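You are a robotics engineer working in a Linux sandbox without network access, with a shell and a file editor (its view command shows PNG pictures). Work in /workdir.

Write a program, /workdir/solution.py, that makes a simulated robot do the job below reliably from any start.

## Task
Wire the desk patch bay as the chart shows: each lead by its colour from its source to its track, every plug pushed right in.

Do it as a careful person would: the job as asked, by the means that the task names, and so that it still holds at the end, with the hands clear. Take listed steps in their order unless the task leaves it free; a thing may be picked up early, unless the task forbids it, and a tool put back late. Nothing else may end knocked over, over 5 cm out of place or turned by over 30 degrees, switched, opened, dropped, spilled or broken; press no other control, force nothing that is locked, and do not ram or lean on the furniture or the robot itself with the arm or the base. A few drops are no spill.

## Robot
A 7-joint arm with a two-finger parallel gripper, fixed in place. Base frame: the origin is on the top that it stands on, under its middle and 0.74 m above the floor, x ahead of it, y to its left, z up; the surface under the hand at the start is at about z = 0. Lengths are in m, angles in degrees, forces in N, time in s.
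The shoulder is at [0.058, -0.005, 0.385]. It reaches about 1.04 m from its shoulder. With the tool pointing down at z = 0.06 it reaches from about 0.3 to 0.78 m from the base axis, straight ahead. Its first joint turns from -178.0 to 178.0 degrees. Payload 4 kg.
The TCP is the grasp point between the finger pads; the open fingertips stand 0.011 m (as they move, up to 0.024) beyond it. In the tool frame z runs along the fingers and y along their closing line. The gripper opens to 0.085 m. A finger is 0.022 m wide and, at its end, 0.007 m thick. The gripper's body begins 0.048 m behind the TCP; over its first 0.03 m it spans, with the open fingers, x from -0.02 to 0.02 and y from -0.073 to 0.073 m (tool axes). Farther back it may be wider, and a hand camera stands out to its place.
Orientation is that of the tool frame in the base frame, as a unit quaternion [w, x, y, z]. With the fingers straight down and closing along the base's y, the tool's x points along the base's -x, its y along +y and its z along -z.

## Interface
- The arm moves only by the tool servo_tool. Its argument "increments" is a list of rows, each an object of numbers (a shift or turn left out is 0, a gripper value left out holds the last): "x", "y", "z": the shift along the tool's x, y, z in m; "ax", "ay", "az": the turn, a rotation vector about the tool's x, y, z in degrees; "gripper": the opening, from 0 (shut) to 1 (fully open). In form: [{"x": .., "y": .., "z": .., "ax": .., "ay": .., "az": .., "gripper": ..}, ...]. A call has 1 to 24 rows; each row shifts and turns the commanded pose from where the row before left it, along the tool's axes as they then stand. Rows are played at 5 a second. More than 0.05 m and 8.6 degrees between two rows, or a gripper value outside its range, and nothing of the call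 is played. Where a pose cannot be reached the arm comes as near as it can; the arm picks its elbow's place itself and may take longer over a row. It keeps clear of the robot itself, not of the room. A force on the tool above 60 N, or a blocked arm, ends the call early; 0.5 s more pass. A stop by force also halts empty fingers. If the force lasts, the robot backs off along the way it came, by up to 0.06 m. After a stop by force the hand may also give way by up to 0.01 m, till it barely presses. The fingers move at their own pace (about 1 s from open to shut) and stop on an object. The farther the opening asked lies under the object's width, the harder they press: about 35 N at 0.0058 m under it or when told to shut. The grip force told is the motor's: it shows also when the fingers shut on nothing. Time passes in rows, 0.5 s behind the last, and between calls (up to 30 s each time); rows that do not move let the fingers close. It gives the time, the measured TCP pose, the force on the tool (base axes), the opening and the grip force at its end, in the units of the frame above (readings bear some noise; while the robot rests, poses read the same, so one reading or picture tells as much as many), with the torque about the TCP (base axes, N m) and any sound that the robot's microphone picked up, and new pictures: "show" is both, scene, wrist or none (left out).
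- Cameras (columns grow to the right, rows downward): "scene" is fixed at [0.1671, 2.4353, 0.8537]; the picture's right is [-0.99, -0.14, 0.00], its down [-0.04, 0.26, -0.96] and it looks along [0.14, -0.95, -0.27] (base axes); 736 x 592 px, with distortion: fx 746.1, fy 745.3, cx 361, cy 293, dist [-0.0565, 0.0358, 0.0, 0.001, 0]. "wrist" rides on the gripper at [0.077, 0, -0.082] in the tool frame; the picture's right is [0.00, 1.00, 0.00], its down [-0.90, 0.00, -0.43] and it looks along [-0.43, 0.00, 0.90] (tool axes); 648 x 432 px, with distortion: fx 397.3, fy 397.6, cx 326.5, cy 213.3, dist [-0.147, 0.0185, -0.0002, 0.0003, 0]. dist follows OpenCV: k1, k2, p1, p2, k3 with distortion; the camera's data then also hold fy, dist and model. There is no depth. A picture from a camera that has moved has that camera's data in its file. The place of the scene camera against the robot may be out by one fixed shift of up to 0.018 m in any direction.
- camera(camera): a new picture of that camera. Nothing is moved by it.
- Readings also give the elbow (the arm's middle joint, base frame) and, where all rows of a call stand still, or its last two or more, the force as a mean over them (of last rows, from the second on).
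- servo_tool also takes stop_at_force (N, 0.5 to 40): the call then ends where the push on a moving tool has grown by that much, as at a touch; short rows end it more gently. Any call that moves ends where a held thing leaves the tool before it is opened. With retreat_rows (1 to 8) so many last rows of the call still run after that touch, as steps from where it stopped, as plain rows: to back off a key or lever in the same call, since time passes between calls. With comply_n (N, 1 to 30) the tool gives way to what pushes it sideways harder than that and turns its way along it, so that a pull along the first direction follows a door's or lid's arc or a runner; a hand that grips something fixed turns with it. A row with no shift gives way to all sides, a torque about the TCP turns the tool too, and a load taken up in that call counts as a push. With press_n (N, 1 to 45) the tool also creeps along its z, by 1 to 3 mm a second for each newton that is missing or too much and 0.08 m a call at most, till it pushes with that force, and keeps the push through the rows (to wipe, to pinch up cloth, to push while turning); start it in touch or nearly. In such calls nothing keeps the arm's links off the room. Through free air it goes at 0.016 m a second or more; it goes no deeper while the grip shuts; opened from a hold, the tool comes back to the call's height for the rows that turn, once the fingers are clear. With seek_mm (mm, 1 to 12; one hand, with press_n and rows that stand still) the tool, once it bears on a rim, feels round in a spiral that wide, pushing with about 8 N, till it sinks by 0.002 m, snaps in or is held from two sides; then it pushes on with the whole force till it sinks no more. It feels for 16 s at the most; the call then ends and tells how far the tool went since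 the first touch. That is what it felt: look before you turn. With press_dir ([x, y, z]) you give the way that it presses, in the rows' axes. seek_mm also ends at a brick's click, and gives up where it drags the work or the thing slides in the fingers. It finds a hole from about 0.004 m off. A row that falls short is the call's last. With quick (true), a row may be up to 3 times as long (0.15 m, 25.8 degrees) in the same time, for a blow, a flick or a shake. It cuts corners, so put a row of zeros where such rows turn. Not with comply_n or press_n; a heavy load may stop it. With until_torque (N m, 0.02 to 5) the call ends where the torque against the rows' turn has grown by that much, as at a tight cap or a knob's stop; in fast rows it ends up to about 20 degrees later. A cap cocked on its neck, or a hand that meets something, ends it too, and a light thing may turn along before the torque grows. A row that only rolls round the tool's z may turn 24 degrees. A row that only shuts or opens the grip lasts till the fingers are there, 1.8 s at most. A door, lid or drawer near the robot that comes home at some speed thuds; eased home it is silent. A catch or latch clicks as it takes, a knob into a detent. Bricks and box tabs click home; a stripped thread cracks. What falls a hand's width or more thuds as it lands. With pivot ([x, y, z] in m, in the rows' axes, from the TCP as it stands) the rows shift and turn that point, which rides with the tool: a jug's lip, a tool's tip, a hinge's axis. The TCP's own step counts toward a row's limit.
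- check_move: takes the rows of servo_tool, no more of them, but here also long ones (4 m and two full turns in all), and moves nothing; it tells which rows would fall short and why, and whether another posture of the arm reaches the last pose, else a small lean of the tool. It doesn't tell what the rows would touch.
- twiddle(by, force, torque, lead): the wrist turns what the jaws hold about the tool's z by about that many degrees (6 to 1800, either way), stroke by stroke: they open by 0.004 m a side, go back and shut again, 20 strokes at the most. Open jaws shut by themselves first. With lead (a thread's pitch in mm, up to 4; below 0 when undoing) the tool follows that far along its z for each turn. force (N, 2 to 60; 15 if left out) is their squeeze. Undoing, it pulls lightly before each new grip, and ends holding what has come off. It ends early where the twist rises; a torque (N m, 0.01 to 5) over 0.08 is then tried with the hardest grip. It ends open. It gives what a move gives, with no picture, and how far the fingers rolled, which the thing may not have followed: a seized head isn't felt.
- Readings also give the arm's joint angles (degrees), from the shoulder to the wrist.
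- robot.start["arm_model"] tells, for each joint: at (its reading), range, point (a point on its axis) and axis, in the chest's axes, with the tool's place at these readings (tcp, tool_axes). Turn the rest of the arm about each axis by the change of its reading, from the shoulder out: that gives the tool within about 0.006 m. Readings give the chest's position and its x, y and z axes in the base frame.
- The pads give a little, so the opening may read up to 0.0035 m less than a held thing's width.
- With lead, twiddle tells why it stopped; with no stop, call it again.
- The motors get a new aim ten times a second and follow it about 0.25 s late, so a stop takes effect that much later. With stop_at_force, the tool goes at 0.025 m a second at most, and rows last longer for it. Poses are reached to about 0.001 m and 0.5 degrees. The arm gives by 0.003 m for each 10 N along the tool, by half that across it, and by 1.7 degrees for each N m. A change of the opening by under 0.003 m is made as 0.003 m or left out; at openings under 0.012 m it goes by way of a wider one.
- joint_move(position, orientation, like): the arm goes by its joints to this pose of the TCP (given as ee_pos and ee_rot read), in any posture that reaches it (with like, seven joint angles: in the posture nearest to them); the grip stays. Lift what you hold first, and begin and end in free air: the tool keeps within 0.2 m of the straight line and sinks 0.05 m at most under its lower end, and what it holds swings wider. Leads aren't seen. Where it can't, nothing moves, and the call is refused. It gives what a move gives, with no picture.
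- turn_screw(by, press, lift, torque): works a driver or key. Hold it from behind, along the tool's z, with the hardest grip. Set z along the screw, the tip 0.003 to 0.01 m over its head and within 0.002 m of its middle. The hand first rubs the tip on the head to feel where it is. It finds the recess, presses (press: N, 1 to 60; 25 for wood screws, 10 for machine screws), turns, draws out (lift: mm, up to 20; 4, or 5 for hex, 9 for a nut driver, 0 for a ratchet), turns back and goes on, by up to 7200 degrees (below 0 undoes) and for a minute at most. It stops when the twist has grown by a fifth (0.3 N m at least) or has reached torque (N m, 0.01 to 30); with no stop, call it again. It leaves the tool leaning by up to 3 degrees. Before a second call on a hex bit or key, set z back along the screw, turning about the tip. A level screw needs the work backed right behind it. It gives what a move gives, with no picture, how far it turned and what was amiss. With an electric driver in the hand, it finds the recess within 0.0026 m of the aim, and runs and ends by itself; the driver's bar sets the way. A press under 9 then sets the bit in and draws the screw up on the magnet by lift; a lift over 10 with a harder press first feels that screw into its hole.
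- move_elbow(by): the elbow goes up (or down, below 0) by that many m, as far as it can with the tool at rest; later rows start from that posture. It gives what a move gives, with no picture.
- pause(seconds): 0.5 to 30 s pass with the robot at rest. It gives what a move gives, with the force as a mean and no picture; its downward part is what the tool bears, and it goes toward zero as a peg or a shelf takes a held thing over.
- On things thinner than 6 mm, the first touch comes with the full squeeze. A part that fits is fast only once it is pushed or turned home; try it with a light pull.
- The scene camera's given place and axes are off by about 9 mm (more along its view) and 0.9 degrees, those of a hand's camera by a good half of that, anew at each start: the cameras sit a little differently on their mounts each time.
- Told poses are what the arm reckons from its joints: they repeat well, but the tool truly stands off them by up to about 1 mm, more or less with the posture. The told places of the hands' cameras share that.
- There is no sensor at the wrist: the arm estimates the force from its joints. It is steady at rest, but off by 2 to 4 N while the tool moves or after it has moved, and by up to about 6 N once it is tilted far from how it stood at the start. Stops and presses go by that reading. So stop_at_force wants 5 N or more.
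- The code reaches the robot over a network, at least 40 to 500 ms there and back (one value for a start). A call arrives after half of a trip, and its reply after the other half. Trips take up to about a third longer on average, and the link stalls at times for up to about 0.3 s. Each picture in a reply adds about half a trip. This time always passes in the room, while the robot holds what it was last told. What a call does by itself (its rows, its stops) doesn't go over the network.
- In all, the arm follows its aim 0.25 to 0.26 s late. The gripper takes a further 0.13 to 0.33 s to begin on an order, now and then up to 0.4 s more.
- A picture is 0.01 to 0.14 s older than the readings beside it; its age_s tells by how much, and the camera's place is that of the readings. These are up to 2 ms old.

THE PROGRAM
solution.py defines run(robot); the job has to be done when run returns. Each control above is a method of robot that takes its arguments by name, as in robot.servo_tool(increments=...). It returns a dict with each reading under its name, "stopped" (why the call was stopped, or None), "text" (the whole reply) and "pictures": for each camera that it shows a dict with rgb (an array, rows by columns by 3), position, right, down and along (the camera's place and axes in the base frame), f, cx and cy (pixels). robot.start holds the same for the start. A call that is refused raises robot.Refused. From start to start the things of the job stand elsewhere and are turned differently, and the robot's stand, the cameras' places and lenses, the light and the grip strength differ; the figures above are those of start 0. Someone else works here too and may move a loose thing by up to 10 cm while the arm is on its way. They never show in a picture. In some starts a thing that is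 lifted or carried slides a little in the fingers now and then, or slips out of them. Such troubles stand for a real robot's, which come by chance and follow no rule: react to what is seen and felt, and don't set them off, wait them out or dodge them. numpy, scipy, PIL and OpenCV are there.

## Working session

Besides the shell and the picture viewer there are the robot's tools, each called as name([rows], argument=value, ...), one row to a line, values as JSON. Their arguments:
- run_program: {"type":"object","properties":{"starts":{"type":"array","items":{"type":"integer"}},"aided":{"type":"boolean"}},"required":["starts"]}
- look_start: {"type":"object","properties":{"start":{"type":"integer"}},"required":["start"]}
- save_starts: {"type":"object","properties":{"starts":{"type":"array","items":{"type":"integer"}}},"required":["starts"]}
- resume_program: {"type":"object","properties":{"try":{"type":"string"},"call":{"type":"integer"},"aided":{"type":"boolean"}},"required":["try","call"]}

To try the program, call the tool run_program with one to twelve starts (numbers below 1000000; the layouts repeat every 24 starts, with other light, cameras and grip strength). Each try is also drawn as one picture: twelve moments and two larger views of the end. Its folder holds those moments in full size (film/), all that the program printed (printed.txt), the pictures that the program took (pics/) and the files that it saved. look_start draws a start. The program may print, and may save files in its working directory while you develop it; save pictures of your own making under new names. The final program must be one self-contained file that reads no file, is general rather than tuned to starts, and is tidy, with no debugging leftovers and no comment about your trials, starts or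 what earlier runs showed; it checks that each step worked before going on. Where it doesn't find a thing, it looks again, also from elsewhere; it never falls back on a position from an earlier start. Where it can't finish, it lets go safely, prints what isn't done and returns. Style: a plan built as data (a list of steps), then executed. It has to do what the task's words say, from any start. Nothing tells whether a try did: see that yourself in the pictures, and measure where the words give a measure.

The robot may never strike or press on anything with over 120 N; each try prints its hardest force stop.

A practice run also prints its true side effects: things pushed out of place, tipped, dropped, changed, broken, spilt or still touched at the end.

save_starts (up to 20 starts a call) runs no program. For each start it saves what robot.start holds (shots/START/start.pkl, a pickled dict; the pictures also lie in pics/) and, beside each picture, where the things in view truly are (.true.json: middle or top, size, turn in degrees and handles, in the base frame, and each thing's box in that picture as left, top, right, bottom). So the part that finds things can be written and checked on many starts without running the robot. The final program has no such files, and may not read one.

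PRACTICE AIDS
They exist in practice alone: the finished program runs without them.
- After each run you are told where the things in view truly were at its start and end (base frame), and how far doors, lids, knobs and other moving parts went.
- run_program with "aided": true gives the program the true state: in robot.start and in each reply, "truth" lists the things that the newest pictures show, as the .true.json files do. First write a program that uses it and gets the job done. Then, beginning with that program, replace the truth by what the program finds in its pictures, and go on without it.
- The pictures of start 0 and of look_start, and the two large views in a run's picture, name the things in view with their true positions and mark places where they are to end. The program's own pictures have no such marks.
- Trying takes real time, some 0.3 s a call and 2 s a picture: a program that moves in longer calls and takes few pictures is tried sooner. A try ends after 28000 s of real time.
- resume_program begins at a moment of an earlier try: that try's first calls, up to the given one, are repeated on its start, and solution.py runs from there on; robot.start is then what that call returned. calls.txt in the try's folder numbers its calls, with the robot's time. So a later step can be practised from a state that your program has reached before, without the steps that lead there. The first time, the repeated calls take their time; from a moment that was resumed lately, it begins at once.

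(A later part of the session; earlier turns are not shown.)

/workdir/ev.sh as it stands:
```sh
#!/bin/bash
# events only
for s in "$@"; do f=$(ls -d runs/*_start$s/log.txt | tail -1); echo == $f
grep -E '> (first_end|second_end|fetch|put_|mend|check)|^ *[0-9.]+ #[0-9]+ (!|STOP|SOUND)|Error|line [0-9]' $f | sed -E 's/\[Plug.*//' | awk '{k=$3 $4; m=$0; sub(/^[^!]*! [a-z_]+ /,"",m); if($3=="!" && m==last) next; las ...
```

run_program(starts=[1,0], aided=true)

```text
start 1: the program did not end by itself; ended at 1446 s after 811 calls; force stops 0; side effects: none; picture: runs/021_start1/film.png
truly, at the start (base frame, m): red patch lead middle [0.409, 0.105, 0.003]; red plug middle [0.307, 0.046, 0.006], turned -49.0 degrees; red plug middle [0.336, 0.012, 0.006], turned -49.0 degrees; yellow patch lead middle [0.679, -0.316, 0.003]; yellow plug middle [0.565, -0.319, 0.006], turned -44.0 degrees; yellow plug middle [0.598, -0.35, 0.006], turned -44.0 degrees; green patch lead middle [0.368, 0.213, 0.003]; green plug middle [0.252, 0.19, 0.006], turned -67.0 degrees; green plug middle [0.269, 0.148, 0.006], turned -68.0 degrees; blue patch lead middle [0.818, -0.509, 0.003]; blue plug middle [0.701, -0.523, 0.006], turned -73.0 degrees; blue plug middle [0.714, -0.565, 0.006], turned -73.0 degrees; white patch lead middle [0.932, -0.267, 0.003]; white plug middle [0.824, -0.314, 0.006], turned -55.0 degrees; white plug middle [0.849, -0.351, 0.006], turned -55.0 degrees; orange patch lead middle [0.384, -0.049, 0.003]
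truly, at the end (base frame, m): red patch lead middle [0.454, -0.131, 0.115]; red plug middle [0.421, -0.093, 0.007], turned -26.0 degrees; red plug middle [0.547, -0.154, 0.056], turned -37.0 degrees; yellow patch lead middle [0.536, -0.117, 0.086]; yellow plug middle [0.48, -0.087, 0.052], turned -157.0 degrees; yellow plug middle [0.559, -0.075, 0.052], turned -6.0 degrees; green patch lead middle [0.686, -0.229, 0.104]; green plug middle [0.615, -0.222, 0.052], turned -55.0 degrees; green plug middle [0.64, -0.327, 0.018], turned -19.0 degrees; blue patch lead middle [0.57, -0.131, 0.163]; blue plug middle [0.513, -0.12, 0.052], turned -153.0 degrees; blue plug middle [0.627, -0.143, 0.052], turned 73.0 degrees; white patch lead middle [0.632, -0.186, 0.109]; white plug middle [0.649, -0.256, 0.052], turned 25.0 degrees; white plug middle [0.52, -0.202, 0.04], turned -22.0 degrees; orange patch lead middle [0.65, -0.224, 0.13]

start 0: the program ran to its end; ended at 1568 s after 932 calls; force stops 0; side effects: none; picture: runs/021_start0/film.png
truly, at the start (base frame, m): red patch lead middle [0.79, -0.105, 0.003]; red plug middle [0.743, 0.003, 0.006], turned -146.0 degrees; red plug middle [0.706, -0.022, 0.006], turned -146.0 degrees; yellow patch lead middle [0.29, -0.167, 0.003]; yellow plug middle [0.307, -0.051, 0.006], turned -154.0 degrees; yellow plug middle [0.266, -0.07, 0.006], turned -154.0 degrees; green patch lead middle [0.95, -0.222, 0.003]; green plug middle [0.931, -0.106, 0.006], turned -160.0 degrees; green plug middle [0.889, -0.121, 0.006], turned -160.0 degrees; blue patch lead middle [0.184, -0.148, 0.003]; blue plug middle [0.18, -0.03, 0.006], turned -167.0 degrees; blue plug middle [0.136, -0.041, 0.006],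 turned -167.0 degrees; white patch lead middle [0.134, -0.256, 0.004]; white plug middle [0.173, -0.145, 0.007], turned 171.0 degrees; white plug middle [0.13, -0.137, 0.006], turned 171.0 degrees; orange patch lead middle [0.654, -0.148, 0.003]
truly, at the end (base frame, m): red patch lead middle [0.537, -0.127, 0.056]; red plug middle [0.504, -0.178, 0.052], turned -1.0 degrees; red plug middle [0.416, -0.133, 0.007], turned -79.0 degrees; yellow patch lead middle [0.578, -0.227, 0.085]; yellow plug middle [0.552, -0.242, 0.052], turned -86.0 degrees; yellow plug middle [0.6, -0.178, 0.052], turned 35.0 degrees; green patch lead middle [0.422, -0.239, 0.122]; green plug middle [0.408, -0.178, 0.052], turned -3.0 degrees; green plug middle [0.504, -0.242, 0.052], turned 5.0 degrees; blue patch lead middle [0.513, -0.218, 0.123]; blue plug middle [0.552, -0.178, 0.056], turned 97.0 degrees; blue plug middle [0.563, -0.163, 0.062], turned 147.0 degrees; white patch lead middle [0.404, -0.179, 0.135]; white plug middle [0.408, -0.242, 0.052], turned -129.0 degrees; white plug middle [0.36, -0.178, 0.052], turned 130.0 degrees; orange patch lead middle [0.424, -0.25, 0.139]
```

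```bash
cd /workdir && ./ev.sh 1 0
```

```text
== runs/021_start1/log.txt
  57.6 #37 > first_end orange 
 141.8 #92 > second_end orange 
 216.8 #142 > first_end white 
 247.9 #156 > fetch white 
 415.7 #251 > second_end white 
 425.0 #257 ! second_end the second white plug can't be gripped
 430.2 #261 > second_end white 
 457.1 #276 ! checked the white lead is not where it was
 462.0 #280 > first_end blue 
 475.3 #289 > fetch blue 
 563.7 #328 ! take the fingers came down on something
 568.7 #332 > first_end blue 
 665.8 #392 > second_end blue 
 842.6 #474 > first_end green 
 972.3 #537 > second_end green 
 984.4 #543 ! second_end the second green plug can't be gripped
 990.0 #547 > second_end green 
 997.5 #553 ! second_end the second green plug can't be gripped
1002.8 #557 > first_end yellow 
1015.7 #566 > fetch yellow 
1161.2 #640 > second_end yellow 
1254.0 #699 > first_end red 
1330.0 #735 STOP stopped in row 4: the force on the tool changed by as much as was aske [0.5345, -0.1721, 0.1064] [-0.8, 2.8, 2.4]
1333.3 #736 STOP stopped in row 10: it sank and bears again, or is held from two sides; [0.5345, -0.1731, 0.0884] [-1.3, 2.4, 3.9]
1390.8 #779 ! insert the plug did not go home
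1395.7 #783 > first_end red 
1441.5 #807 STOP stopped in row 5: the held thing left the tool; the commanded pose is  [0.3822, -0.1243, 0.3978] [-0.2, -0.1, 0.7
1441.5 #807 ! travel a move was stopped: stopped in row 5: the held thing left the tool; the commanded pose is now the measured on
== runs/021_start0/log.txt
  69.9 #44 > first_end red 
  81.9 #53 > fetch red 
 191.1 #124 > second_end red 
 214.4 #139 ! take the fingers came down on something
 219.3 #143 > second_end red 
 233.7 #154 ! checked the red lead is not where it was
 238.5 #158 > first_end yellow 
 280.1 #195 ! first_end there is no way to track 1
 284.6 #199 > first_end yellow 
 397.6 #265 > second_end yellow 
 468.0 #296 STOP stopped in row 4: the force on the tool changed by as much as was aske [0.5331, -0.2586, 0.0981] [0.5, 2.2, -2.0]
 472.7 #297 STOP stopped in row 10: it sank and bears again, or is held from two sides; [0.5339, -0.2577, 0.079] [1.1, 1.0, -2.4]
 550.1 #358 > first_end green 
 563.2 #367 > fetch green 
 690.3 #439 > second_end green 
 736.7 #464 STOP stopped in row 4: the force on the tool changed by as much as was aske [0.4914, -0.2566, 0.1023] [2.1, 1.2, -3.3]
 741.2 #465 STOP stopped in row 10: it sank and bears again, or is held from two sides; [0.4918, -0.257, 0.0868] [0.4, 1.3, -1.0]
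 772.5 #489 > first_end blue 
 925.4 #575 ! insert the plug did not go home
 929.2 #579 > first_end blue 
1006.4 #617 STOP stopped in row 3: the force on the tool changed by as much as was aske [0.5509, -0.1592, 0.1212] [3.6, 3.7, 1.5]
1013.3 #618 STOP stopped in row 10: it sank and bears again, or is held from two sides; [0.5549, -0.1558, 0.1138] [0.5, 2.1, 3.9]
1025.4 #628 STOP stopped in row 3: the force on the tool changed by as much as was aske [0.5507, -0.1507, 0.109] [1.0, 2.9, 2.9]
1032.6 #629 STOP stopped in row 10: it sank and bears again, or is held from two sides; [0.5537, -0.1497, 0.102] [0.4, 2.8, 2.5]
1042.1 #639 STOP stopped in row 3: the force on the tool changed by as much as was aske [0.5504, -0.1485, 0.1123] [-0.6, 0.6, 1.7]
1049.5 #640 STOP stopped in row 10: it sank and bears again, or is held from two sides; [0.5547, -0.15, 0.1019] [-1.1, 2.1, 3.1]
1050.7 #641 ! insert the blue plug did not find its socket
1053.5 #643 STOP stopped in row 3: the arm was blocked (hand on something outside); the [0.5452, -0.1407, 0.1162] [-0.5, 1.3, 0.4]
1055.9 #645 > first_end white 
1080.3 #661 > fetch white 
1148.7 #693 ! checked the white lead is not where it was
1153.7 #697 > first_end white 
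1260.8 #751 > second_end white 
1301.9 #766 ! checked the white lead is not where it was
1306.9 #770 > second_end white 
1378.2 #817 > first_end orange 
1445.4 #851 STOP stopped in row 4: the force on the tool changed by as much as was aske [0.4599, -0.1575, 0.0988] [1.9, 1.6, 2.4]
1451.0 #852 STOP stopped in row 10: it sank and bears again, or is held from two sides; [0.4593, -0.1559, 0.079] [0.9, 2.3, 4.5]
1483.5 #876 > second_end orange 
```

```bash
cd /workdir; cat runs/021_start1/printed.txt | tail -5; tail -3 runs/021_start1/log.txt | cut -c1-200; ls runs/021_start1 runs/021_start0; grep -c ' view ' runs/021_start[01]/log.txt; free -g; grep -h 'proud' runs/021_start[01]/log.txt | awk '{printf "%s %s | ", $4,$5}'
```

```text
1434.0 #804 in hand Plug([-0.0061  0.0003  0.0254] [ 0.66 -0.02  0.75] 4.59) 0.0141 err [ 0.1  0.3 -0.8] tilt 36/35
1441.5 #807 STOP stopped in row 5: the held thing left the tool; the commanded pose is  [0.3822, -0.1243, 0.3978] [-0.2, -0.1, 0.7]
1441.5 #807 ! travel a move was stopped: stopped in row 5: the held thing left the tool; the commanded pose is now the measured one
runs/021_start0:
calls.txt
cords.pkl
film
film.png
log.txt
pics
printed.txt
solution.py
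state139.pkl
state154.pkl
state195.pkl
state575.pkl
state641.pkl
state693.pkl
state766.pkl
views.pkl

runs/021_start1:
calls.txt
cords.pkl
film
film.png
log.txt
pics
printed.txt
solution.py
state257.pkl
state276.pkl
state328.pkl
state543.pkl
state553.pkl
state779.pkl
state807.pkl
views.pkl
runs/021_start0/log.txt:190
runs/021_start1/log.txt:155
               total        used        free      shared  buff/cache   available
Mem:               3           0           3           0           0           3
Swap:              0           0           0
0.2 [0.052] | 0.2 [0.052] | 4.4 [0.056] | 4.0 [0.056] | 4.2 [0.056] | 0.2 [0.052] | 0.4 [0.052] | 0.0 [0.052] | 12.0 [0.064] | 9.8 [0.062] | 4.8 [0.057] | 4.0 [0.056] | 0.2 [0.052] | 0.0 [0.052] | 0.4 [] | 5.0 [] | 0.0 [] | -0.4 [] | -0.4 [] | 21.2 [0.072] | 0.6 [0.052] | 0.0 [0.052] | 10.2 [0.062] | -0.2 [0.052] | 0.4 [0.052] | -0.2 [0.052] | 10.6 [0.062] | 0.0 [0.052] | 6.0 [0.057] | 5.4 [0.057] | 4.8 [0.056] | 4.6 [0.056] | 
```

```bash
cd /workdir; ls; wc -l src/*; cat src/a_geom.py src/b_arm.py
```

```text
__pycache__
build.sh
core.py
dev.py
ed.py
ev.sh
exp0.py
exp1.py
exp2.py
exp3.py
exp4.py
exp5.py
exp6.py
exp7.py
exp8.py
exp_base.py
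kin0.py
lg.sh
lib0.py
mont.py
pics
runs
shots
solution.py
src
start0
t1.py
t10.py
t2.py
t3.py
t4.py
t5.py
t6.py
t7.py
t8.py
t9.py
trace.py
v
  208 src/a_geom.py
  196 src/b_arm.py
  136 src/c_bay.py
   58 src/d_chart.py
  293 src/e_sight.py
  174 src/g_room.py
  287 src/h_plan.py
  352 src/i_job.py
 1704 total
"""Wires the desk patch bay as its chart shows, with the hand camera alone."""
import itertools

import cv2
import numpy as np
from scipy import ndimage
from scipy.optimize import least_squares, linear_sum_assignment
from scipy.spatial import cKDTree
from scipy.spatial.transform import Rotation

UP = np.array([0.0, 0.0, 1.0])


# ---------------------------------------------------------------- geometry

def unit(v):
    v = np.asarray(v, float)
    return v / np.maximum(np.linalg.norm(v, axis=-1, keepdims=True), 1e-12)


def flat(v):
    return np.asarray(v, float) * [1.0, 1.0, 0.0]


def heading(degrees):
    a = np.radians(degrees)
    return np.stack([np.cos(a), np.sin(a), np.zeros_like(a)], -1)


def bearing(v):
    return np.degrees(np.arctan2(v[..., 1], v[..., 0]))


def wrap(degrees):
    return (degrees + 180.0) % 360.0 - 180.0


def between(a, b):
    return np.degrees(np.arccos(np.clip(np.sum(unit(a) * unit(b), -1), -1.0, 1.0)))


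def turn(axis, degrees):
    return Rotation.from_rotvec(unit(axis) * np.radians(degrees)).as_matrix()


def axes(z, x_hint):
    """Rotation matrices with the given z and with x as near to x_hint as it can be."""
    z = unit(z)
    x = unit(x_hint - z * np.sum(z * x_hint, -1, keepdims=True))
    z = np.broadcast_to(z, x.shape)
    return np.stack([x, np.cross(z, x), z], -1)


class Pose:
    """A place p and axes R (as columns) in the base frame."""

    def __init__(self, p, R):
        self.p, self.R = np.asarray(p, float), np.asarray(R, float)

    def __matmul__(self, other):
        return Pose(self.p + self.R @ other.p, self.R @ other.R)

    def __add__(self, shift):
        return Pose(self.p + shift, self.R)

    def inverse(self):
        return Pose(-self.R.T @ self.p, self.R.T)

    def out(self, points):
        return np.asarray(points, float) @ self.R.T + self.p

    def into(self, points):
        return (np.asarray(points, float) - self.p) @ self.R

    def angle_to(self, other):
        return np.degrees(np.arccos(np.clip((np.sum(self.R * other.R) - 1) / 2, -1.0, 1.0)))

    def toward(self, other, step, angle):
        """Evenly spaced poses from here (left out) to other, at most step and angle apart."""
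        count = int(max(1, np.ceil(np.linalg.norm(other.p - self.p) / step),
                        np.ceil(self.angle_to(other) / angle)))
        parts = np.arange(1, count + 1)[:, None] / count
        spins = Rotation.from_rotvec(parts * Rotation.from_matrix(self.R.T @ other.R).as_rotvec())
        return [Pose(self.p + t * (other.p - self.p), self.R @ r)
                for t, r in zip(parts, spins.as_matrix())]


def along_path(poses, step, angle):
    """The poses of a path, its first included, filled in to the given spacing."""
    return [poses[0]] + [p for a, b in zip(poses, poses[1:]) for p in a.toward(b, step, angle)]


def stacked(poses):
    return np.array([q.p for q in poses]), np.array([q.R for q in poses])


class Box:
    def __init__(self, low, high, pose=None):
        low, high = np.array(low, float), np.array(high, float)
        self.middle, self.half = (low + high) / 2, np.abs(high - low) / 2
        self.pose = pose or Pose(np.zeros(3), np.eye(3))

    def distance(self, points):
        over = np.abs(self.pose.into(points) - self.middle) - self.half
        return np.linalg.norm(np.maximum(over, 0), axis=-1) + np.minimum(over.max(-1), 0)

    def edges(self, spacing):
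        """Points along the twelve edges."""
        ticks = [np.linspace(-1, 1, int(np.ceil(2 * h / spacing)) + 1) for h in self.half]
        grid = np.array(list(itertools.product(*ticks)))
        grid = grid[(np.abs(grid) == 1).sum(1) >= 2]
        return self.pose.out(self.middle + grid * self.half)

    def hides(self, eye, points):
        """Whether the box lies on the way from eye to each of the points."""
        start = self.pose.into(eye) - self.middle
        way = self.pose.into(points) - self.middle - start
        way = np.where(np.abs(way) < 1e-9, 1e-9, way)
        a, b = (-self.half - start) / way, (self.half - start) / way
        near, far = np.minimum(a, b).max(-1), np.maximum(a, b).min(-1)
        return (near < far) & (far > 0) & (near < 1)


# ---------------------------------------------------------------- pictures

class Lens:
    """The hand camera: its optics, and how it truly sits against its told place."""

    def __init__(self, picture, tool):
        self.focal = np.array([picture["f"], picture.get("fy", picture["f"])], float)
        self.centre = np.array([picture["cx"], picture["cy"]], float)
        self.dist = np.array(picture.get("dist", np.zeros(5)), float)
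        self.size = np.array(picture["rgb"].shape[1::-1])
        self.told_mount = tool.inverse() @ self.told(picture)
        self.error = Pose(np.zeros(3), np.eye(3))

    @staticmethod
    def told(picture):
        R = np.column_stack([picture["right"], picture["down"], picture["along"]])
        return Pose(picture["position"], Rotation.from_matrix(R).as_matrix())

    @property
    def mount(self):
        return self.told_mount @ self.error

    def pixels(self, points):
        """Pixels of points in the camera's frame; those behind or far aside land off the picture."""
        depth = np.maximum(points[..., 2], 1e-4)
        x, y = points[..., 0] / depth, points[..., 1] / depth
        r2 = x * x + y * y
        k1, k2, p1, p2, k3 = self.dist
        gain = 1 + r2 * (k1 + r2 * (k2 + r2 * k3))
        bent = np.stack([x * gain + 2 * p1 * x * y + p2 * (r2 + 2 * x * x),
                         y * gain + p1 * (r2 + 2 * y * y) + 2 * p2 * x * y], -1)
        return np.where(r2[..., None] < 3.0, bent * self.focal + self.centre, -1e3)

    def rays(self, pixels):
        """Directions in the camera's frame, scaled to a depth of one."""
        pixels = np.asarray(pixels, float)
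        matrix = np.diag([*self.focal, 1.0])
        matrix[:2, 2] = self.centre
        xy = cv2.undistortPointsIter(pixels.reshape(-1, 1, 2), matrix, self.dist, None, None,
                                     (cv2.TERM_CRITERIA_COUNT, 20, 0)).reshape(pixels.shape)
        return np.concatenate([xy, np.ones_like(xy[..., :1])], -1)

    def holds(self, pixels, border=0):
        return np.all((pixels >= border) & (pixels <= self.size - 1 - border), -1)


def sample(image, pixels):
    """The image's values at any array of pixels, interpolated."""
    pixels = np.asarray(pixels, np.float32)
    rows = pixels.reshape(-1, pixels.shape[-2] if pixels.ndim > 2 else 1, 2)
    parts = [cv2.remap(image, rows[i:i + 30000], None, cv2.INTER_LINEAR)
             for i in range(0, len(rows), 30000)]
    return np.concatenate(parts).reshape(pixels.shape[:-1] + image.shape[2:])


class View:
    """One picture of the hand camera."""

    def __init__(self, lens, picture, tool, gap):
        self.lens, self.tool, self.gap = lens, tool, gap
        self.told = lens.told(picture)
        self.rgb = np.asarray(picture["rgb"], np.float32)
        self.grey = self.rgb.mean(2)
        self.layers = {}

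    @property
    def camera(self):
        return self.told @ self.lens.error

    def pixels(self, points):
        return self.lens.pixels(self.camera.into(points))

    def rays(self, pixels):
        return self.lens.rays(pixels) @ self.camera.R.T

    def on_level(self, pixels, z):
        eye, rays = self.camera.p, self.rays(pixels)
        return eye + rays * (z - eye[2]) / np.minimum(rays[..., 2:], -1e-3)


def level_grid(frame, xs, ys, z=0.0):
    """A grid of points in a frame's x-y plane, with rows along y."""
    x, y = np.meshgrid(xs, ys)
    return frame.out(np.stack([x, y, np.full_like(x, z)], -1))


# ---------------------------------------------------------------- the robot

FULL_GAP = 0.085
PAD_HALF = 0.011
PAD_END = 0.025


class Halted(Exception):
    """A step did not work; it may be tried again."""


def hand_boxes(gap):
    """The hand's shape in the tool frame at an opening, the two pads first."""
    g = gap / 2
    end = PAD_END - 0.057 * (1 - np.sqrt(1 - ((g - 0.006) / 0.057) ** 2))
    back = end - PAD_END
    sides = [((-PAD_HALF, g, end - 0.037), (PAD_HALF, g + 0.007, end)),
             ((-0.009, g + 0.007, end - 0.04), (0.009, g + 0.013, end - 0.006)),
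             ((-0.015, g, back - 0.036), (0.015, g + 0.031, back - 0.013)),
             ((-0.019, g, -0.078), (0.019, 0.062 + g / 4, back - 0.036))]
    boxes = [Box(np.multiply(low, (1, s, 1)), np.multiply(high, (1, s, 1)))
             for low, high in sides for s in (1, -1)]
    camera = Pose((0.08, 0, -0.092), turn((0, 1, 0), -25.5))
    return boxes + [Box((-0.019, -0.043, -0.1), (0.019, 0.043, -0.048)),
                    Box((-0.056, -0.018, -0.121), (-0.03, 0.018, -0.082)),
                    Box((-0.016, -0.022, -0.021), (0.016, 0.022, 0.019), camera),
                    Box((-0.06, -0.008, -0.005), (0, 0.008, 0.005), camera),
                    Box((0.03, -0.05, -0.166), (0.079, 0.05, -0.141)),
                    Box((-0.038, -0.026, -0.26), (0.038, 0.026, -0.1)),
                    Box((-0.026, -0.038, -0.26), (0.026, 0.038, -0.1)),
                    Box((-0.046, -0.046, -0.355), (0.046, 0.046, -0.26))]


class Joints:
    """A close model of the arm: a ball joint, an elbow and another ball joint."""

    SWIVELS = np.arange(-60.0, 61.0, 10.0)

    def __init__(self, start):
        model = start["arm_model"]
        points = np.array(model["point"]) + start["chest position"]
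        tcp = np.array(model["tcp"]) + start["chest position"]
        self.shoulder = np.append(points[0, :2], points[1, 2])
        self.upper, self.lower, self.hand = (
            np.linalg.norm(a - b) for a, b in
            ((points[3], points[1]), (points[5], points[3]), (tcp, points[5])))
        self.low, self.high = np.array(model["range"], float).T

    def solve(self, p, R):
        """Joint angles by pose, elbow swivel and wrist flip, and the reach to spare by pose."""
        span = p - self.hand * R[:, :, 2] - self.shoulder
        length = np.linalg.norm(span, axis=1)
        spare = self.upper + self.lower - length
        line = unit(span)
        length = np.clip(length, self.upper - self.lower + 1e-3, self.upper + self.lower - 1e-4)
        ahead = (self.upper ** 2 - self.lower ** 2 + length ** 2) / (2 * length)
        above = unit(UP - line * line[:, 2:])
        swivel = np.radians(self.SWIVELS)[None, :, None]
        aside = above[:, None] * np.cos(swivel) + np.cross(line, above)[:, None] * np.sin(swivel)
        elbow = (line * ahead[:, None])[:, None] + aside * np.sqrt(
            self.upper ** 2 - ahead ** 2)[:, None, None]
        upper, lower = unit(elbow), unit((line * length[:, None])[:, None] - elbow)
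        hinge = unit(np.cross(upper, lower))
        lean = np.where(np.sum(flat(upper) * np.cross(hinge, UP), -1) < 0, -1.0, 1.0)
        q1 = bearing(upper * lean[..., None])
        q2 = lean * between(upper, UP)
        pivot = heading(q1 + 90)
        q3 = np.degrees(np.arctan2(np.sum(np.cross(hinge, pivot) * upper, -1),
                                   np.sum(hinge * pivot, -1)))
        forearm = np.stack([np.cross(hinge, lower), hinge, lower], -2)
        wrist = forearm @ (R * [-1.0, -1.0, 1.0])[:, None]
        q5 = -np.degrees(np.arctan2(wrist[..., 1, 2], wrist[..., 0, 2]))
        q6 = np.degrees(np.arccos(np.clip(wrist[..., 2, 2], -1, 1)))
        q7 = -np.degrees(np.arctan2(wrist[..., 2, 1], -wrist[..., 2, 0]))
        arm = [q1, q2, q3, between(upper, lower)]
        return np.stack([np.stack(arm + [q5, q6, q7], -1),
                         np.stack(arm + [wrap(q5 + 180), -q6, wrap(q7 + 180)], -1)], 2), spare

    def ease(self, p, R):
        """How comfortably each pose is reached, in degrees to spare; below zero it is not."""
        q, spare = self.solve(p, R)
        slack = np.minimum(q - self.low, self.high - q)[..., 0, [1, 3, 5]].min(-1)
        slack = (slack - np.maximum(np.abs(self.SWIVELS) - 30, 0) / 3).max(1)
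        return np.minimum(slack - 3, (spare - 0.008) * 1000)

    def costs(self, p, R):
        """The joint angles and their cost, by pose, swivel and flip; 100 or more is out of reach."""
        q, spare = self.solve(p, R)
        slack = np.minimum(q - self.low, self.high - q)
        stretch = np.maximum(1 - spare / 0.06, 0) ** 2 + 100.0 * (spare < 0.008)
        return q, (np.sum(np.maximum(1 - slack / [40, 20, 40, 15, 60, 20, 60], 0) ** 2, -1)
                   + (self.SWIVELS[:, None] / 60) ** 2 + stretch[:, None, None]
                   + 100.0 * (slack.min(-1) < 2))

    def strain(self, p, R, flipped=None):
        """By pose: the cost of its best posture, with a little more for a flip of the wrist."""
        cost = self.costs(p, R)[1].min(1)
        if flipped is not None:
            cost[:, int(not flipped)] += 1.0
        return cost.min(1)

    def postures(self, path):
        """Postures at a path's first pose from which the joints can follow it, the best first."""
        q, cost = self.costs(*stacked(along_path(path, 0.03, 8)))
        q, cost = q.reshape(len(q), -1, 7), cost.reshape(len(q), -1)
        cost = np.where(cost < 100, cost / 4, cost)
        total = cost[-1]
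        for i in range(len(q) - 2, -1, -1):
            jump = np.abs(q[i][:, None] - q[i + 1][None])[..., 3:].max(-1)
            total = cost[i] + np.min(total + (jump / 45) ** 2 + 100.0 * (jump > 75), 1)
        order = [k for k in np.argsort(total + 3 * cost[0]) if total[k] < 100]
        firsts = {k % 2: k for k in reversed(order)}
        return [q[0, k] for k in sorted(firsts.values(), key=order.index)]


class Arm:
    """Moves the tool by poses in the base frame, and takes the hand camera's pictures."""

    def __init__(self, robot):
        self.robot = robot
        self.note(robot.start)
        self.joints = Joints(robot.start)
        self.lens = Lens(robot.start["pictures"]["wrist"], self.pose)

    def note(self, reply):
        w, x, y, z = reply["ee_rot"]
        self.pose = Pose(reply["ee_pos"], Rotation.from_quat([x, y, z, w]).as_matrix())
        self.gap = reply["finger_gap"]
        self.force = np.array(reply["wrist_force"], float)
        self.angles = np.array(reply["joint angles"], float)
        return reply

    @staticmethod
    def rows(poses):
        rows = []
        for a, b in zip(poses, poses[1:]):
            step = a.inverse() @ b
            values = [*step.p, *Rotation.from_matrix(step.R).as_rotvec(degrees=True)]
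            rows.append(dict(zip(("x", "y", "z", "ax", "ay", "az"), map(float, values))))
        return rows

    def servo(self, rows, **options):
        return self.note(self.robot.servo_tool(increments=rows, **options))

    def follow(self, path, step=0.04, angle=8.0, **options):
        """Goes through the poses; returns why it was stopped, or None."""
        rows = self.rows(along_path([self.pose, *path], step, angle))
        for i in range(0, len(rows), 24):
            stopped = self.servo(rows[i:i + 24], **options)["stopped"]
            if stopped:
                return stopped
        return None

    def move(self, path, **options):
        stopped = self.follow(path, **options)
        if stopped:
            raise Halted(f"a move was stopped: {stopped}")

    def shift(self, by, step=0.01, **options):
        """Shifts the commanded pose, which under load is not the measured one."""
        return self.follow([self.pose + by], step, **options)

    def can_follow(self, path):
        poses = along_path([self.pose, *path], 0.5, 90)
        while len(poses) > 25:
            detours = [a.angle_to(b) + 200 * np.linalg.norm(a.p - b.p) for a, b in zip(poses, poses[2:])]
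            del poses[1 + int(np.argmin(detours))]
        try:
            return "every row is in reach" in self.robot.check_move(increments=self.rows(poses))["text"]
        except self.robot.Refused:
            return False

    def swing(self, pose, posture):
        """Goes by the joints to a pose in a posture."""
        x, y, z, w = Rotation.from_matrix(pose.R).as_quat().tolist()
        like = np.clip(posture, self.joints.low, self.joints.high).tolist()
        try:
            self.note(self.robot.joint_move(position=pose.p.tolist(), orientation=[w, x, y, z],
                                            like=like))
        except self.robot.Refused:
            return False
        return True

    def open_to(self, gap):
        return self.servo([{"gripper": float(np.clip(gap / FULL_GAP, 0, 1))}])

    def look(self, wait=1):
        reply = self.servo([{"x": 0.0}] * wait, show="wrist")
        return View(self.lens, reply["pictures"]["wrist"], self.pose, self.gap)

    def aimed(self, eye, target, up):
        """The tool's pose that puts the camera at eye, on target, with up at the picture's top."""
        down, left, along = axes(np.subtract(target, eye), -np.asarray(up, float)).T
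        return Pose(eye, np.column_stack([-left, down, along])) @ self.lens.mount.inverse()
```

```bash
cd /workdir; cat src/i_job.py
```

```text
# ---------------------------------------------------------------- the job

PUSH_GAP = 0.008
SHOULDER = TIP + BARREL - SHAFT


class Job:
    def __init__(self, robot):
        self.arm = Arm(robot)
        self.room = Room(self.arm)
        self.views = []
        self.bay = self.sight = self.planner = self.holding = None
        self.wiring, self.last_seen = {}, {}

    # ---- looking

    def look(self):
        self.views.append(self.arm.look())
        return self.views[-1]

    def look_round(self, target, distance, elevations, count):
        """Pictures of target from several sides."""
        views = []
        for _ in range(count):
            views += filter(None, [self.look_at(target, (distance, distance * 1.2), elevations, views)])
        return views

    def map_table(self, but=None):
        self.planner.map_table([view for view in self.views if view.camera.p[2] > 0.2][-16:], but)

    def survey_the_cables(self):
        views = self.look_round(self.bay.p + UP * 0.05, 0.36, (45, 60, 80), 4)
        for colour in self.wiring:
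            if any(socket in self.room.pegs for socket in self.sockets(colour)):
                self.room.cords[colour] = self.sight.cable(views, colour)
        self.planner.known.clear()

    def look_at(self, target, distances, elevations, unlike=()):
        """A picture of target from another side than those in unlike, or None."""
        mount = self.arm.lens.mount
        poses = [pose for pose in self.room.viewpoints(target, distances, elevations)
                 if all(between((pose @ mount).p - target, view.camera.p - target) > 25 for view in unlike)]
        for pose in poses[:12:3]:
            if self.room.travel(pose):
                return self.look()
        return None

    def find_the_bay(self):
        arm, foot = self.arm, flat(self.arm.joints.shoulder)
        arm.open_to(OPEN)
        first = bearing(arm.pose.p - foot) / 2
        for reach, swing in itertools.product((0.46, 0.62, 0.32), (0, 35, -35, 70, -70)):
            way = heading(first + swing)
            if self.room.travel(arm.aimed(foot + way * 0.4 + UP * 0.62, foot + way * reach, way)):
                self.bay = find_bay(self.look())
                if self.bay:
                    return
        raise Halted("the patch bay was not found")

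    def read_the_chart(self):
        self.look_at(self.bay.p, (0.5,), (70, 85), self.views[-1:])
        self.bay = facing_front(calibrate(self.arm.lens, self.views, self.bay)[0], self.views)
        tried = []
        for flip in (0, 0, 0, 180, 180, 180):
            bay = Pose(self.bay.p, turn(UP, flip) @ self.bay.R)
            target, mount = bay.out((0.0, 0.3, 0.12)), self.arm.lens.mount
            poses = [pose for pose in self.room.viewpoints(target, (0.45, 0.55), (50, 65))
                     if between(flat(target - (pose @ mount).p), bay.R[:, 1]) < 50 and pose.p[2] > 0.35
                     and all(pose.angle_to(other) > 30 for other in tried)]
            if not any(self.room.travel(pose) for pose in poses[:4]):
                continue
            tried.append(self.arm.pose)
            found = find_chart(self.look(), bay)
            grey = table_grey(self.views, bay)
            self.wiring = found and read_chart(self.views[-1], found[1], grey)
            if self.wiring:
                self.bay = bay
                self.room.solids.update(chart_solids(found[0]), **bay_solids(bay))
                self.sight = Sight(bay, self.room.solids, grey)
                return
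        raise Halted("the chart could not be read")

    def measure_the_bay(self):
        """Takes close pictures with the hand turned and tilted, to fix the sockets and the camera."""
        arm, views = self.arm, []
        poses = self.room.viewpoints(self.bay.p, (0.26,), (50, 65, 85))
        while poses and len(views) < 6:
            apart = [min([pose.angle_to(view.tool) for view in views] + [70]) for pose in poses]
            pose = poses.pop(int(np.argmax(np.array(apart) - 0.15 * np.arange(len(poses)))))
            if self.room.travel(pose):
                views.append(self.look())
        self.bay, count = calibrate(arm.lens, views, self.bay)
        if count < 24:
            raise Halted("too few sockets were seen")
        self.room.solids.update(bay_solids(self.bay))
        self.sight.bay, self.room.front = self.bay, -self.bay.R[:, 1]
        self.planner = Planner(self.room, self.sight)

    def survey_the_table(self):
        for x, y in ((-0.33, -0.05), (0.0, -0.2), (0.33, -0.05)):
            self.look_at(self.bay.out((x, y, -BAY_HEIGHT)), (0.55,), (55, 70, 85))
        for colour in self.wiring:
            plugs = self.sight.plugs(self.views[-3:], colour, self.is_loose)
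            if plugs:
                self.last_seen[colour] = np.mean([plug.middle for plug in plugs], 0)

    def is_loose(self, place):
        """Whether a plug there would be a loose one on the table or the bay."""
        x, y, _ = self.bay.into(place)
        return abs(x) < 0.75 and -0.45 < y < 0.35 and all(
            np.linalg.norm(points[1] - place) > 0.018 for points in self.room.pegs.values())

    def find(self, colour):
        """The loose plugs of a colour that two close pictures agree on; searches if need be."""
        places = [self.last_seen[colour]] if colour in self.last_seen else []
        sweep = [self.bay.out((x, y, -BAY_HEIGHT)) for y in (-0.15, 0.1) for x in (0.0, -0.35, 0.35)]
        while places or sweep:
            if not places:
                view = self.look_at(sweep.pop(0), (0.5,), (55, 70, 85))
                places = [plug.middle for plug in self.sight.plugs([view], colour, self.is_loose)] if view else []
                continue
            place, views = places.pop(0), []
            for _ in range(4):
                views += filter(None, [self.look_at(place, (0.3, 0.36), (45, 60, 75, 88), views)])
                plugs = self.sight.plugs(views, colour, self.is_loose) if views else []
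                sure = [plug for plug in plugs if sum(self.sight.shows(view, colour, plug) for view in views) > 1]
                if plugs:
                    place = self.last_seen[colour] = np.mean([plug.middle for plug in sure or plugs], 0)
                if sure:
                    return sure, views
                if len(views) > 1 and not plugs:
                    break
        raise Halted(f"no loose {colour} plug was found")

    # ---- handling

    def take(self, colour, grip, views, then=()):
        """Closes in on a grip by eye and pinches there; None if the arm can't get there."""
        arm = self.arm
        if not self.room.travel(grip.before, [grip.pose, *then]):
            return None
        self.planner.shunned.append(grip.pose)
        grip = self.checked(colour, grip, views)
        arm.move([grip.pose + grip.side * 0.016], step=0.015)
        grip = self.checked(colour, grip, self.views[-1:])
        free = arm.force
        arm.move([grip.pose + grip.side * 0.012, grip.pose], step=0.006)
        arm.move([grip.pose])
        if arm.force[2] - free[2] > 12:
            raise Halted("the fingers came down on something")
        arm.open_to(0.0)
        if not -0.0015 < arm.gap - 2 * grip.radius < 0.002:
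            raise Halted(f"the fingers shut to {arm.gap * 1000:.1f} mm")
        self.planner.shunned.pop()
        grip.held = grip.plug.moved(arm.pose.inverse())
        self.holding = colour, grip
        return grip

    def checked(self, colour, grip, views):
        """The grip as a new picture from close by corrects it."""
        view = self.look()
        if grip.radius == CABLE_RADIUS:
            across = grip.plug.middle + np.outer(np.arange(-0.009, 0.0091, 0.001), grip.pose.R[:, 1])
            if self.sight.read(view, colour, across)[:, 0].max() > 0.4:
                return grip
        else:
            for others in (views, []):
                plug = self.sight.settle([*others, view, view], colour, grip.plug)
                if self.sight.shows(view, colour, plug):
                    return grip.fitted(plug)
        raise Halted(f"the {colour} lead is not where it was")

    def measure_held(self, doubt):
        """Looks how the plug lies between the pads."""
        colour, grip = self.holding
        view = self.look()
        if self.arm.gap < PLUG_RADIUS:
            raise Halted(f"the {colour} plug has slipped out")
        grip.held = in_hand(view, grip.held, doubt)
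        return grip.held

    def let_go(self):
        """Opens the fingers and draws the hand back and up."""
        arm, self.holding = self.arm, None
        arm.open_to(RELEASE)
        arm.shift(-0.03 * arm.pose.R[:, 2], 0.015)
        arm.shift(UP * 0.06 - 0.04 * arm.pose.R[:, 2], 0.025)
        arm.open_to(OPEN)

    def pick_up(self, colour, views, choices):
        """Lifts a lead by the first of the (grip, path) choices that the arm can do."""
        routed = [(grip, self.room.onward(grip, path)) for grip, path in choices]
        for grip, then in [choice for choice in routed if choice[1]] + [(g, [g.lifted]) for g, _ in routed[:2]]:
            if self.take(colour, grip, views, then):
                self.arm.move([self.holding[1].lifted], step=0.02)
                return True
        return False

    def fetch(self, colour, plugs, views, track):
        """Takes a lead any way it can, and lays it where a plug can be gripped for its socket."""
        grips = self.planner.any_grips(plugs, self.sight.pieces(views, colour, plugs), views)
        for grip in grips[:2] + grips[2:20:5]:
            lanes = self.planner.lanes(grip, track)
            if self.pick_up(colour, views, [(grip, lane) for lane in lanes[:4]]):
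                return self.lay_down(colour, grip, lanes)
        raise Halted(f"the {colour} lead can't be reached")

    def lay_down(self, colour, grip, lanes):
        for start, end in lanes[:8]:
            if self.room.travel(start, [end], DANGLE):
                self.arm.servo([{}] * 5)
                self.arm.move([end], step=0.015)
                self.last_seen[colour] = flat(end.out(grip.held.middle) + (start.p - end.p) * (
                    0.2 if grip.radius == PLUG_RADIUS else 0.5))
                return self.let_go()
        raise Halted(f"there is no way to a free place for the {colour} lead")

    def first_end(self, colour):
        """Puts one of a lead's plugs into its track, and lays the other one down in front."""
        track, source = self.sockets(colour)
        planner = self.planner
        self.look_at(self.bay.out((0.0, -0.2, -BAY_HEIGHT)), (0.55,), (65, 85))
        for _ in range(3):
            plugs, views = self.find(colour)
            self.map_table(colour)
            rests = planner.rests(track, source)
            plans = [(grip.cost + plan[0] + abs(grip.angle - 45) / 40, grip, plan[3])
                     for plug in plugs for grip in planner.plug_grips(plug, views)
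                     for plan in planner.to_first(grip.held, track, rests, planner.entries_at(track, grip.angle))[:1]]
            plans.sort(key=lambda plan: plan[0])
            if not self.pick_up(colour, views, [plan[1:] for plan in plans[:4]]):
                self.fetch(colour, plugs, views, track)
                continue
            held = self.measure_held(2.0)
            for _, facing, rest, path in planner.to_first(held, track, rests, planner.entries(track, held)):
                if self.room.travel(path[0], [*path[1:], path[-1] + UP * -0.04], DANGLE):
                    self.arm.servo([{}] * 8)
                    self.last_seen[colour] = rest.middle
                    self.arm.move(path[1:], step=0.015, angle=6)
                    self.insert(track, facing)
                    return self.survey_the_cables()
            raise Halted(f"there is no way to track {track[1] + 1}")
        raise Halted(f"the {colour} plugs can't be gripped")

    def second_end(self, colour):
        """Takes a lead's other plug over to its source."""
        track, source = self.sockets(colour)
        plugs, views = self.find(colour)
        for _, grip, facing, path in self.planner.to_second(plugs[0], views, track, source):
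            if self.take(colour, grip, views, [*path, path[-1] + UP * -0.04]):
                self.arm.move(path[:1], step=0.015)
                change = upright(grip.held, facing, UP).inverse() @ upright(self.measure_held(2.0), facing, UP)
                self.arm.move([pose @ change for pose in path[1:]], step=0.02, angle=6)
                self.insert(source, facing)
                return self.survey_the_cables()
        raise Halted(f"the second {colour} plug can't be gripped")

    def sockets(self, colour):
        return tuple(zip((TRACK, SOURCE), self.wiring[colour]))

    def press(self, force, **options):
        """Pushes straight down with a force."""
        down = (-UP @ self.arm.pose.R).tolist()
        self.arm.servo([{}] * 10, press_n=force, press_dir=down, **options)

    def push(self, forces, free):
        """Pushes down harder and harder, giving way sideways in between, and eases off."""
        for force in forces:
            self.arm.shift(flat(self.arm.force - free) / 3000)
            self.press(force + free[2])
        self.ease_off(free)

    def ease_off(self, free):
        for _ in range(5):
            load = self.arm.force - free
            if load[2] < 4:
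                return
            self.arm.shift(load / 2500)

    def aim(self, socket, facing):
        """Brings the held plug's tip over a socket, by pictures of both; returns the socket's mouth."""
        arm = self.arm
        for _ in range(3):
            mouth, held, view = self.bay.out(SOCKETS[socket]), self.measure_held(0.7), self.views[-1]
            pixel = ring_centre(view, self.bay, SOCKETS[socket], 0.003)
            if pixel is not None:
                ray = unit(view.rays(pixel))
                mouth = view.camera.p + ray * ((mouth - view.camera.p) @ ray)
            hover = upright(held, facing, mouth + UP * HOVER)
            settled = np.linalg.norm(hover.p - arm.pose.p) < 0.003 and hover.angle_to(arm.pose) < 3
            arm.move([hover], step=0.006, angle=4)
            if settled:
                break
        return mouth

    def insert(self, socket, facing):
        arm, (colour, grip) = self.arm, self.holding
        for _ in range(3):
            mouth = self.aim(socket, facing)
            entry = upright(grip.held, facing, mouth + UP * 0.003)
            arm.move([entry], step=0.006)
            arm.move([entry])
            free = arm.force
            arm.shift(UP * -0.012, 0.003, stop_at_force=6)
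            if arm.pose.p[2] > entry.p[2] - 0.009:
                self.press(10, seek_mm=5)
            if arm.pose.p[2] < entry.p[2] - 0.009:
                break
            self.ease_off(free)
            arm.move([entry + UP * HOVER], step=0.006)
        else:
            raise Halted(f"the {colour} plug did not find its socket")
        self.push((14, 23), free)
        self.room.pegs[socket] = mouth + UP * np.array([[0.005], [0.018], [0.03], [0.043]])
        self.planner.known.clear()
        self.holding = None
        self.push_home(mouth, upright(grip.held, facing, mouth).R)

    def push_home(self, mouth, R):
        """Looks at a standing plug and, while it is not home, pushes it down by its shoulder."""
        arm, corner = self.arm, np.array([PAD_HALF, 0.0, PAD_END])
        arm.open_to(RELEASE)
        for forces in ((18, 30), (25, 42), (30, 44), None):
            proud = stands_proud(self.look(), mouth)
            if proud < 0.001:
                return self.let_go()
            if forces is None:
                raise Halted("the plug did not go home")
            above = Pose(mouth + UP * (SHOULDER + proud + 0.005) - R @ corner, R)
            arm.move([arm.pose + UP * 0.005, above], step=0.01)
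            arm.move([above])
            arm.open_to(PUSH_GAP)
            self.push(forces, arm.force)
            arm.open_to(RELEASE)


def run(robot):
    job = Job(robot)
    for step in (job.find_the_bay, job.read_the_chart, job.measure_the_bay, job.survey_the_table):
        step()
    side = np.sign(job.bay.into(job.arm.joints.shoulder)[0])
    for colour in sorted(job.wiring, key=lambda colour: side * job.wiring[colour][SOURCE]):
        for step in (job.first_end, job.second_end):
            for _ in range(2):
                try:
                    step(colour)
                    break
                except Halted:
                    job.let_go()
            else:
                break
```

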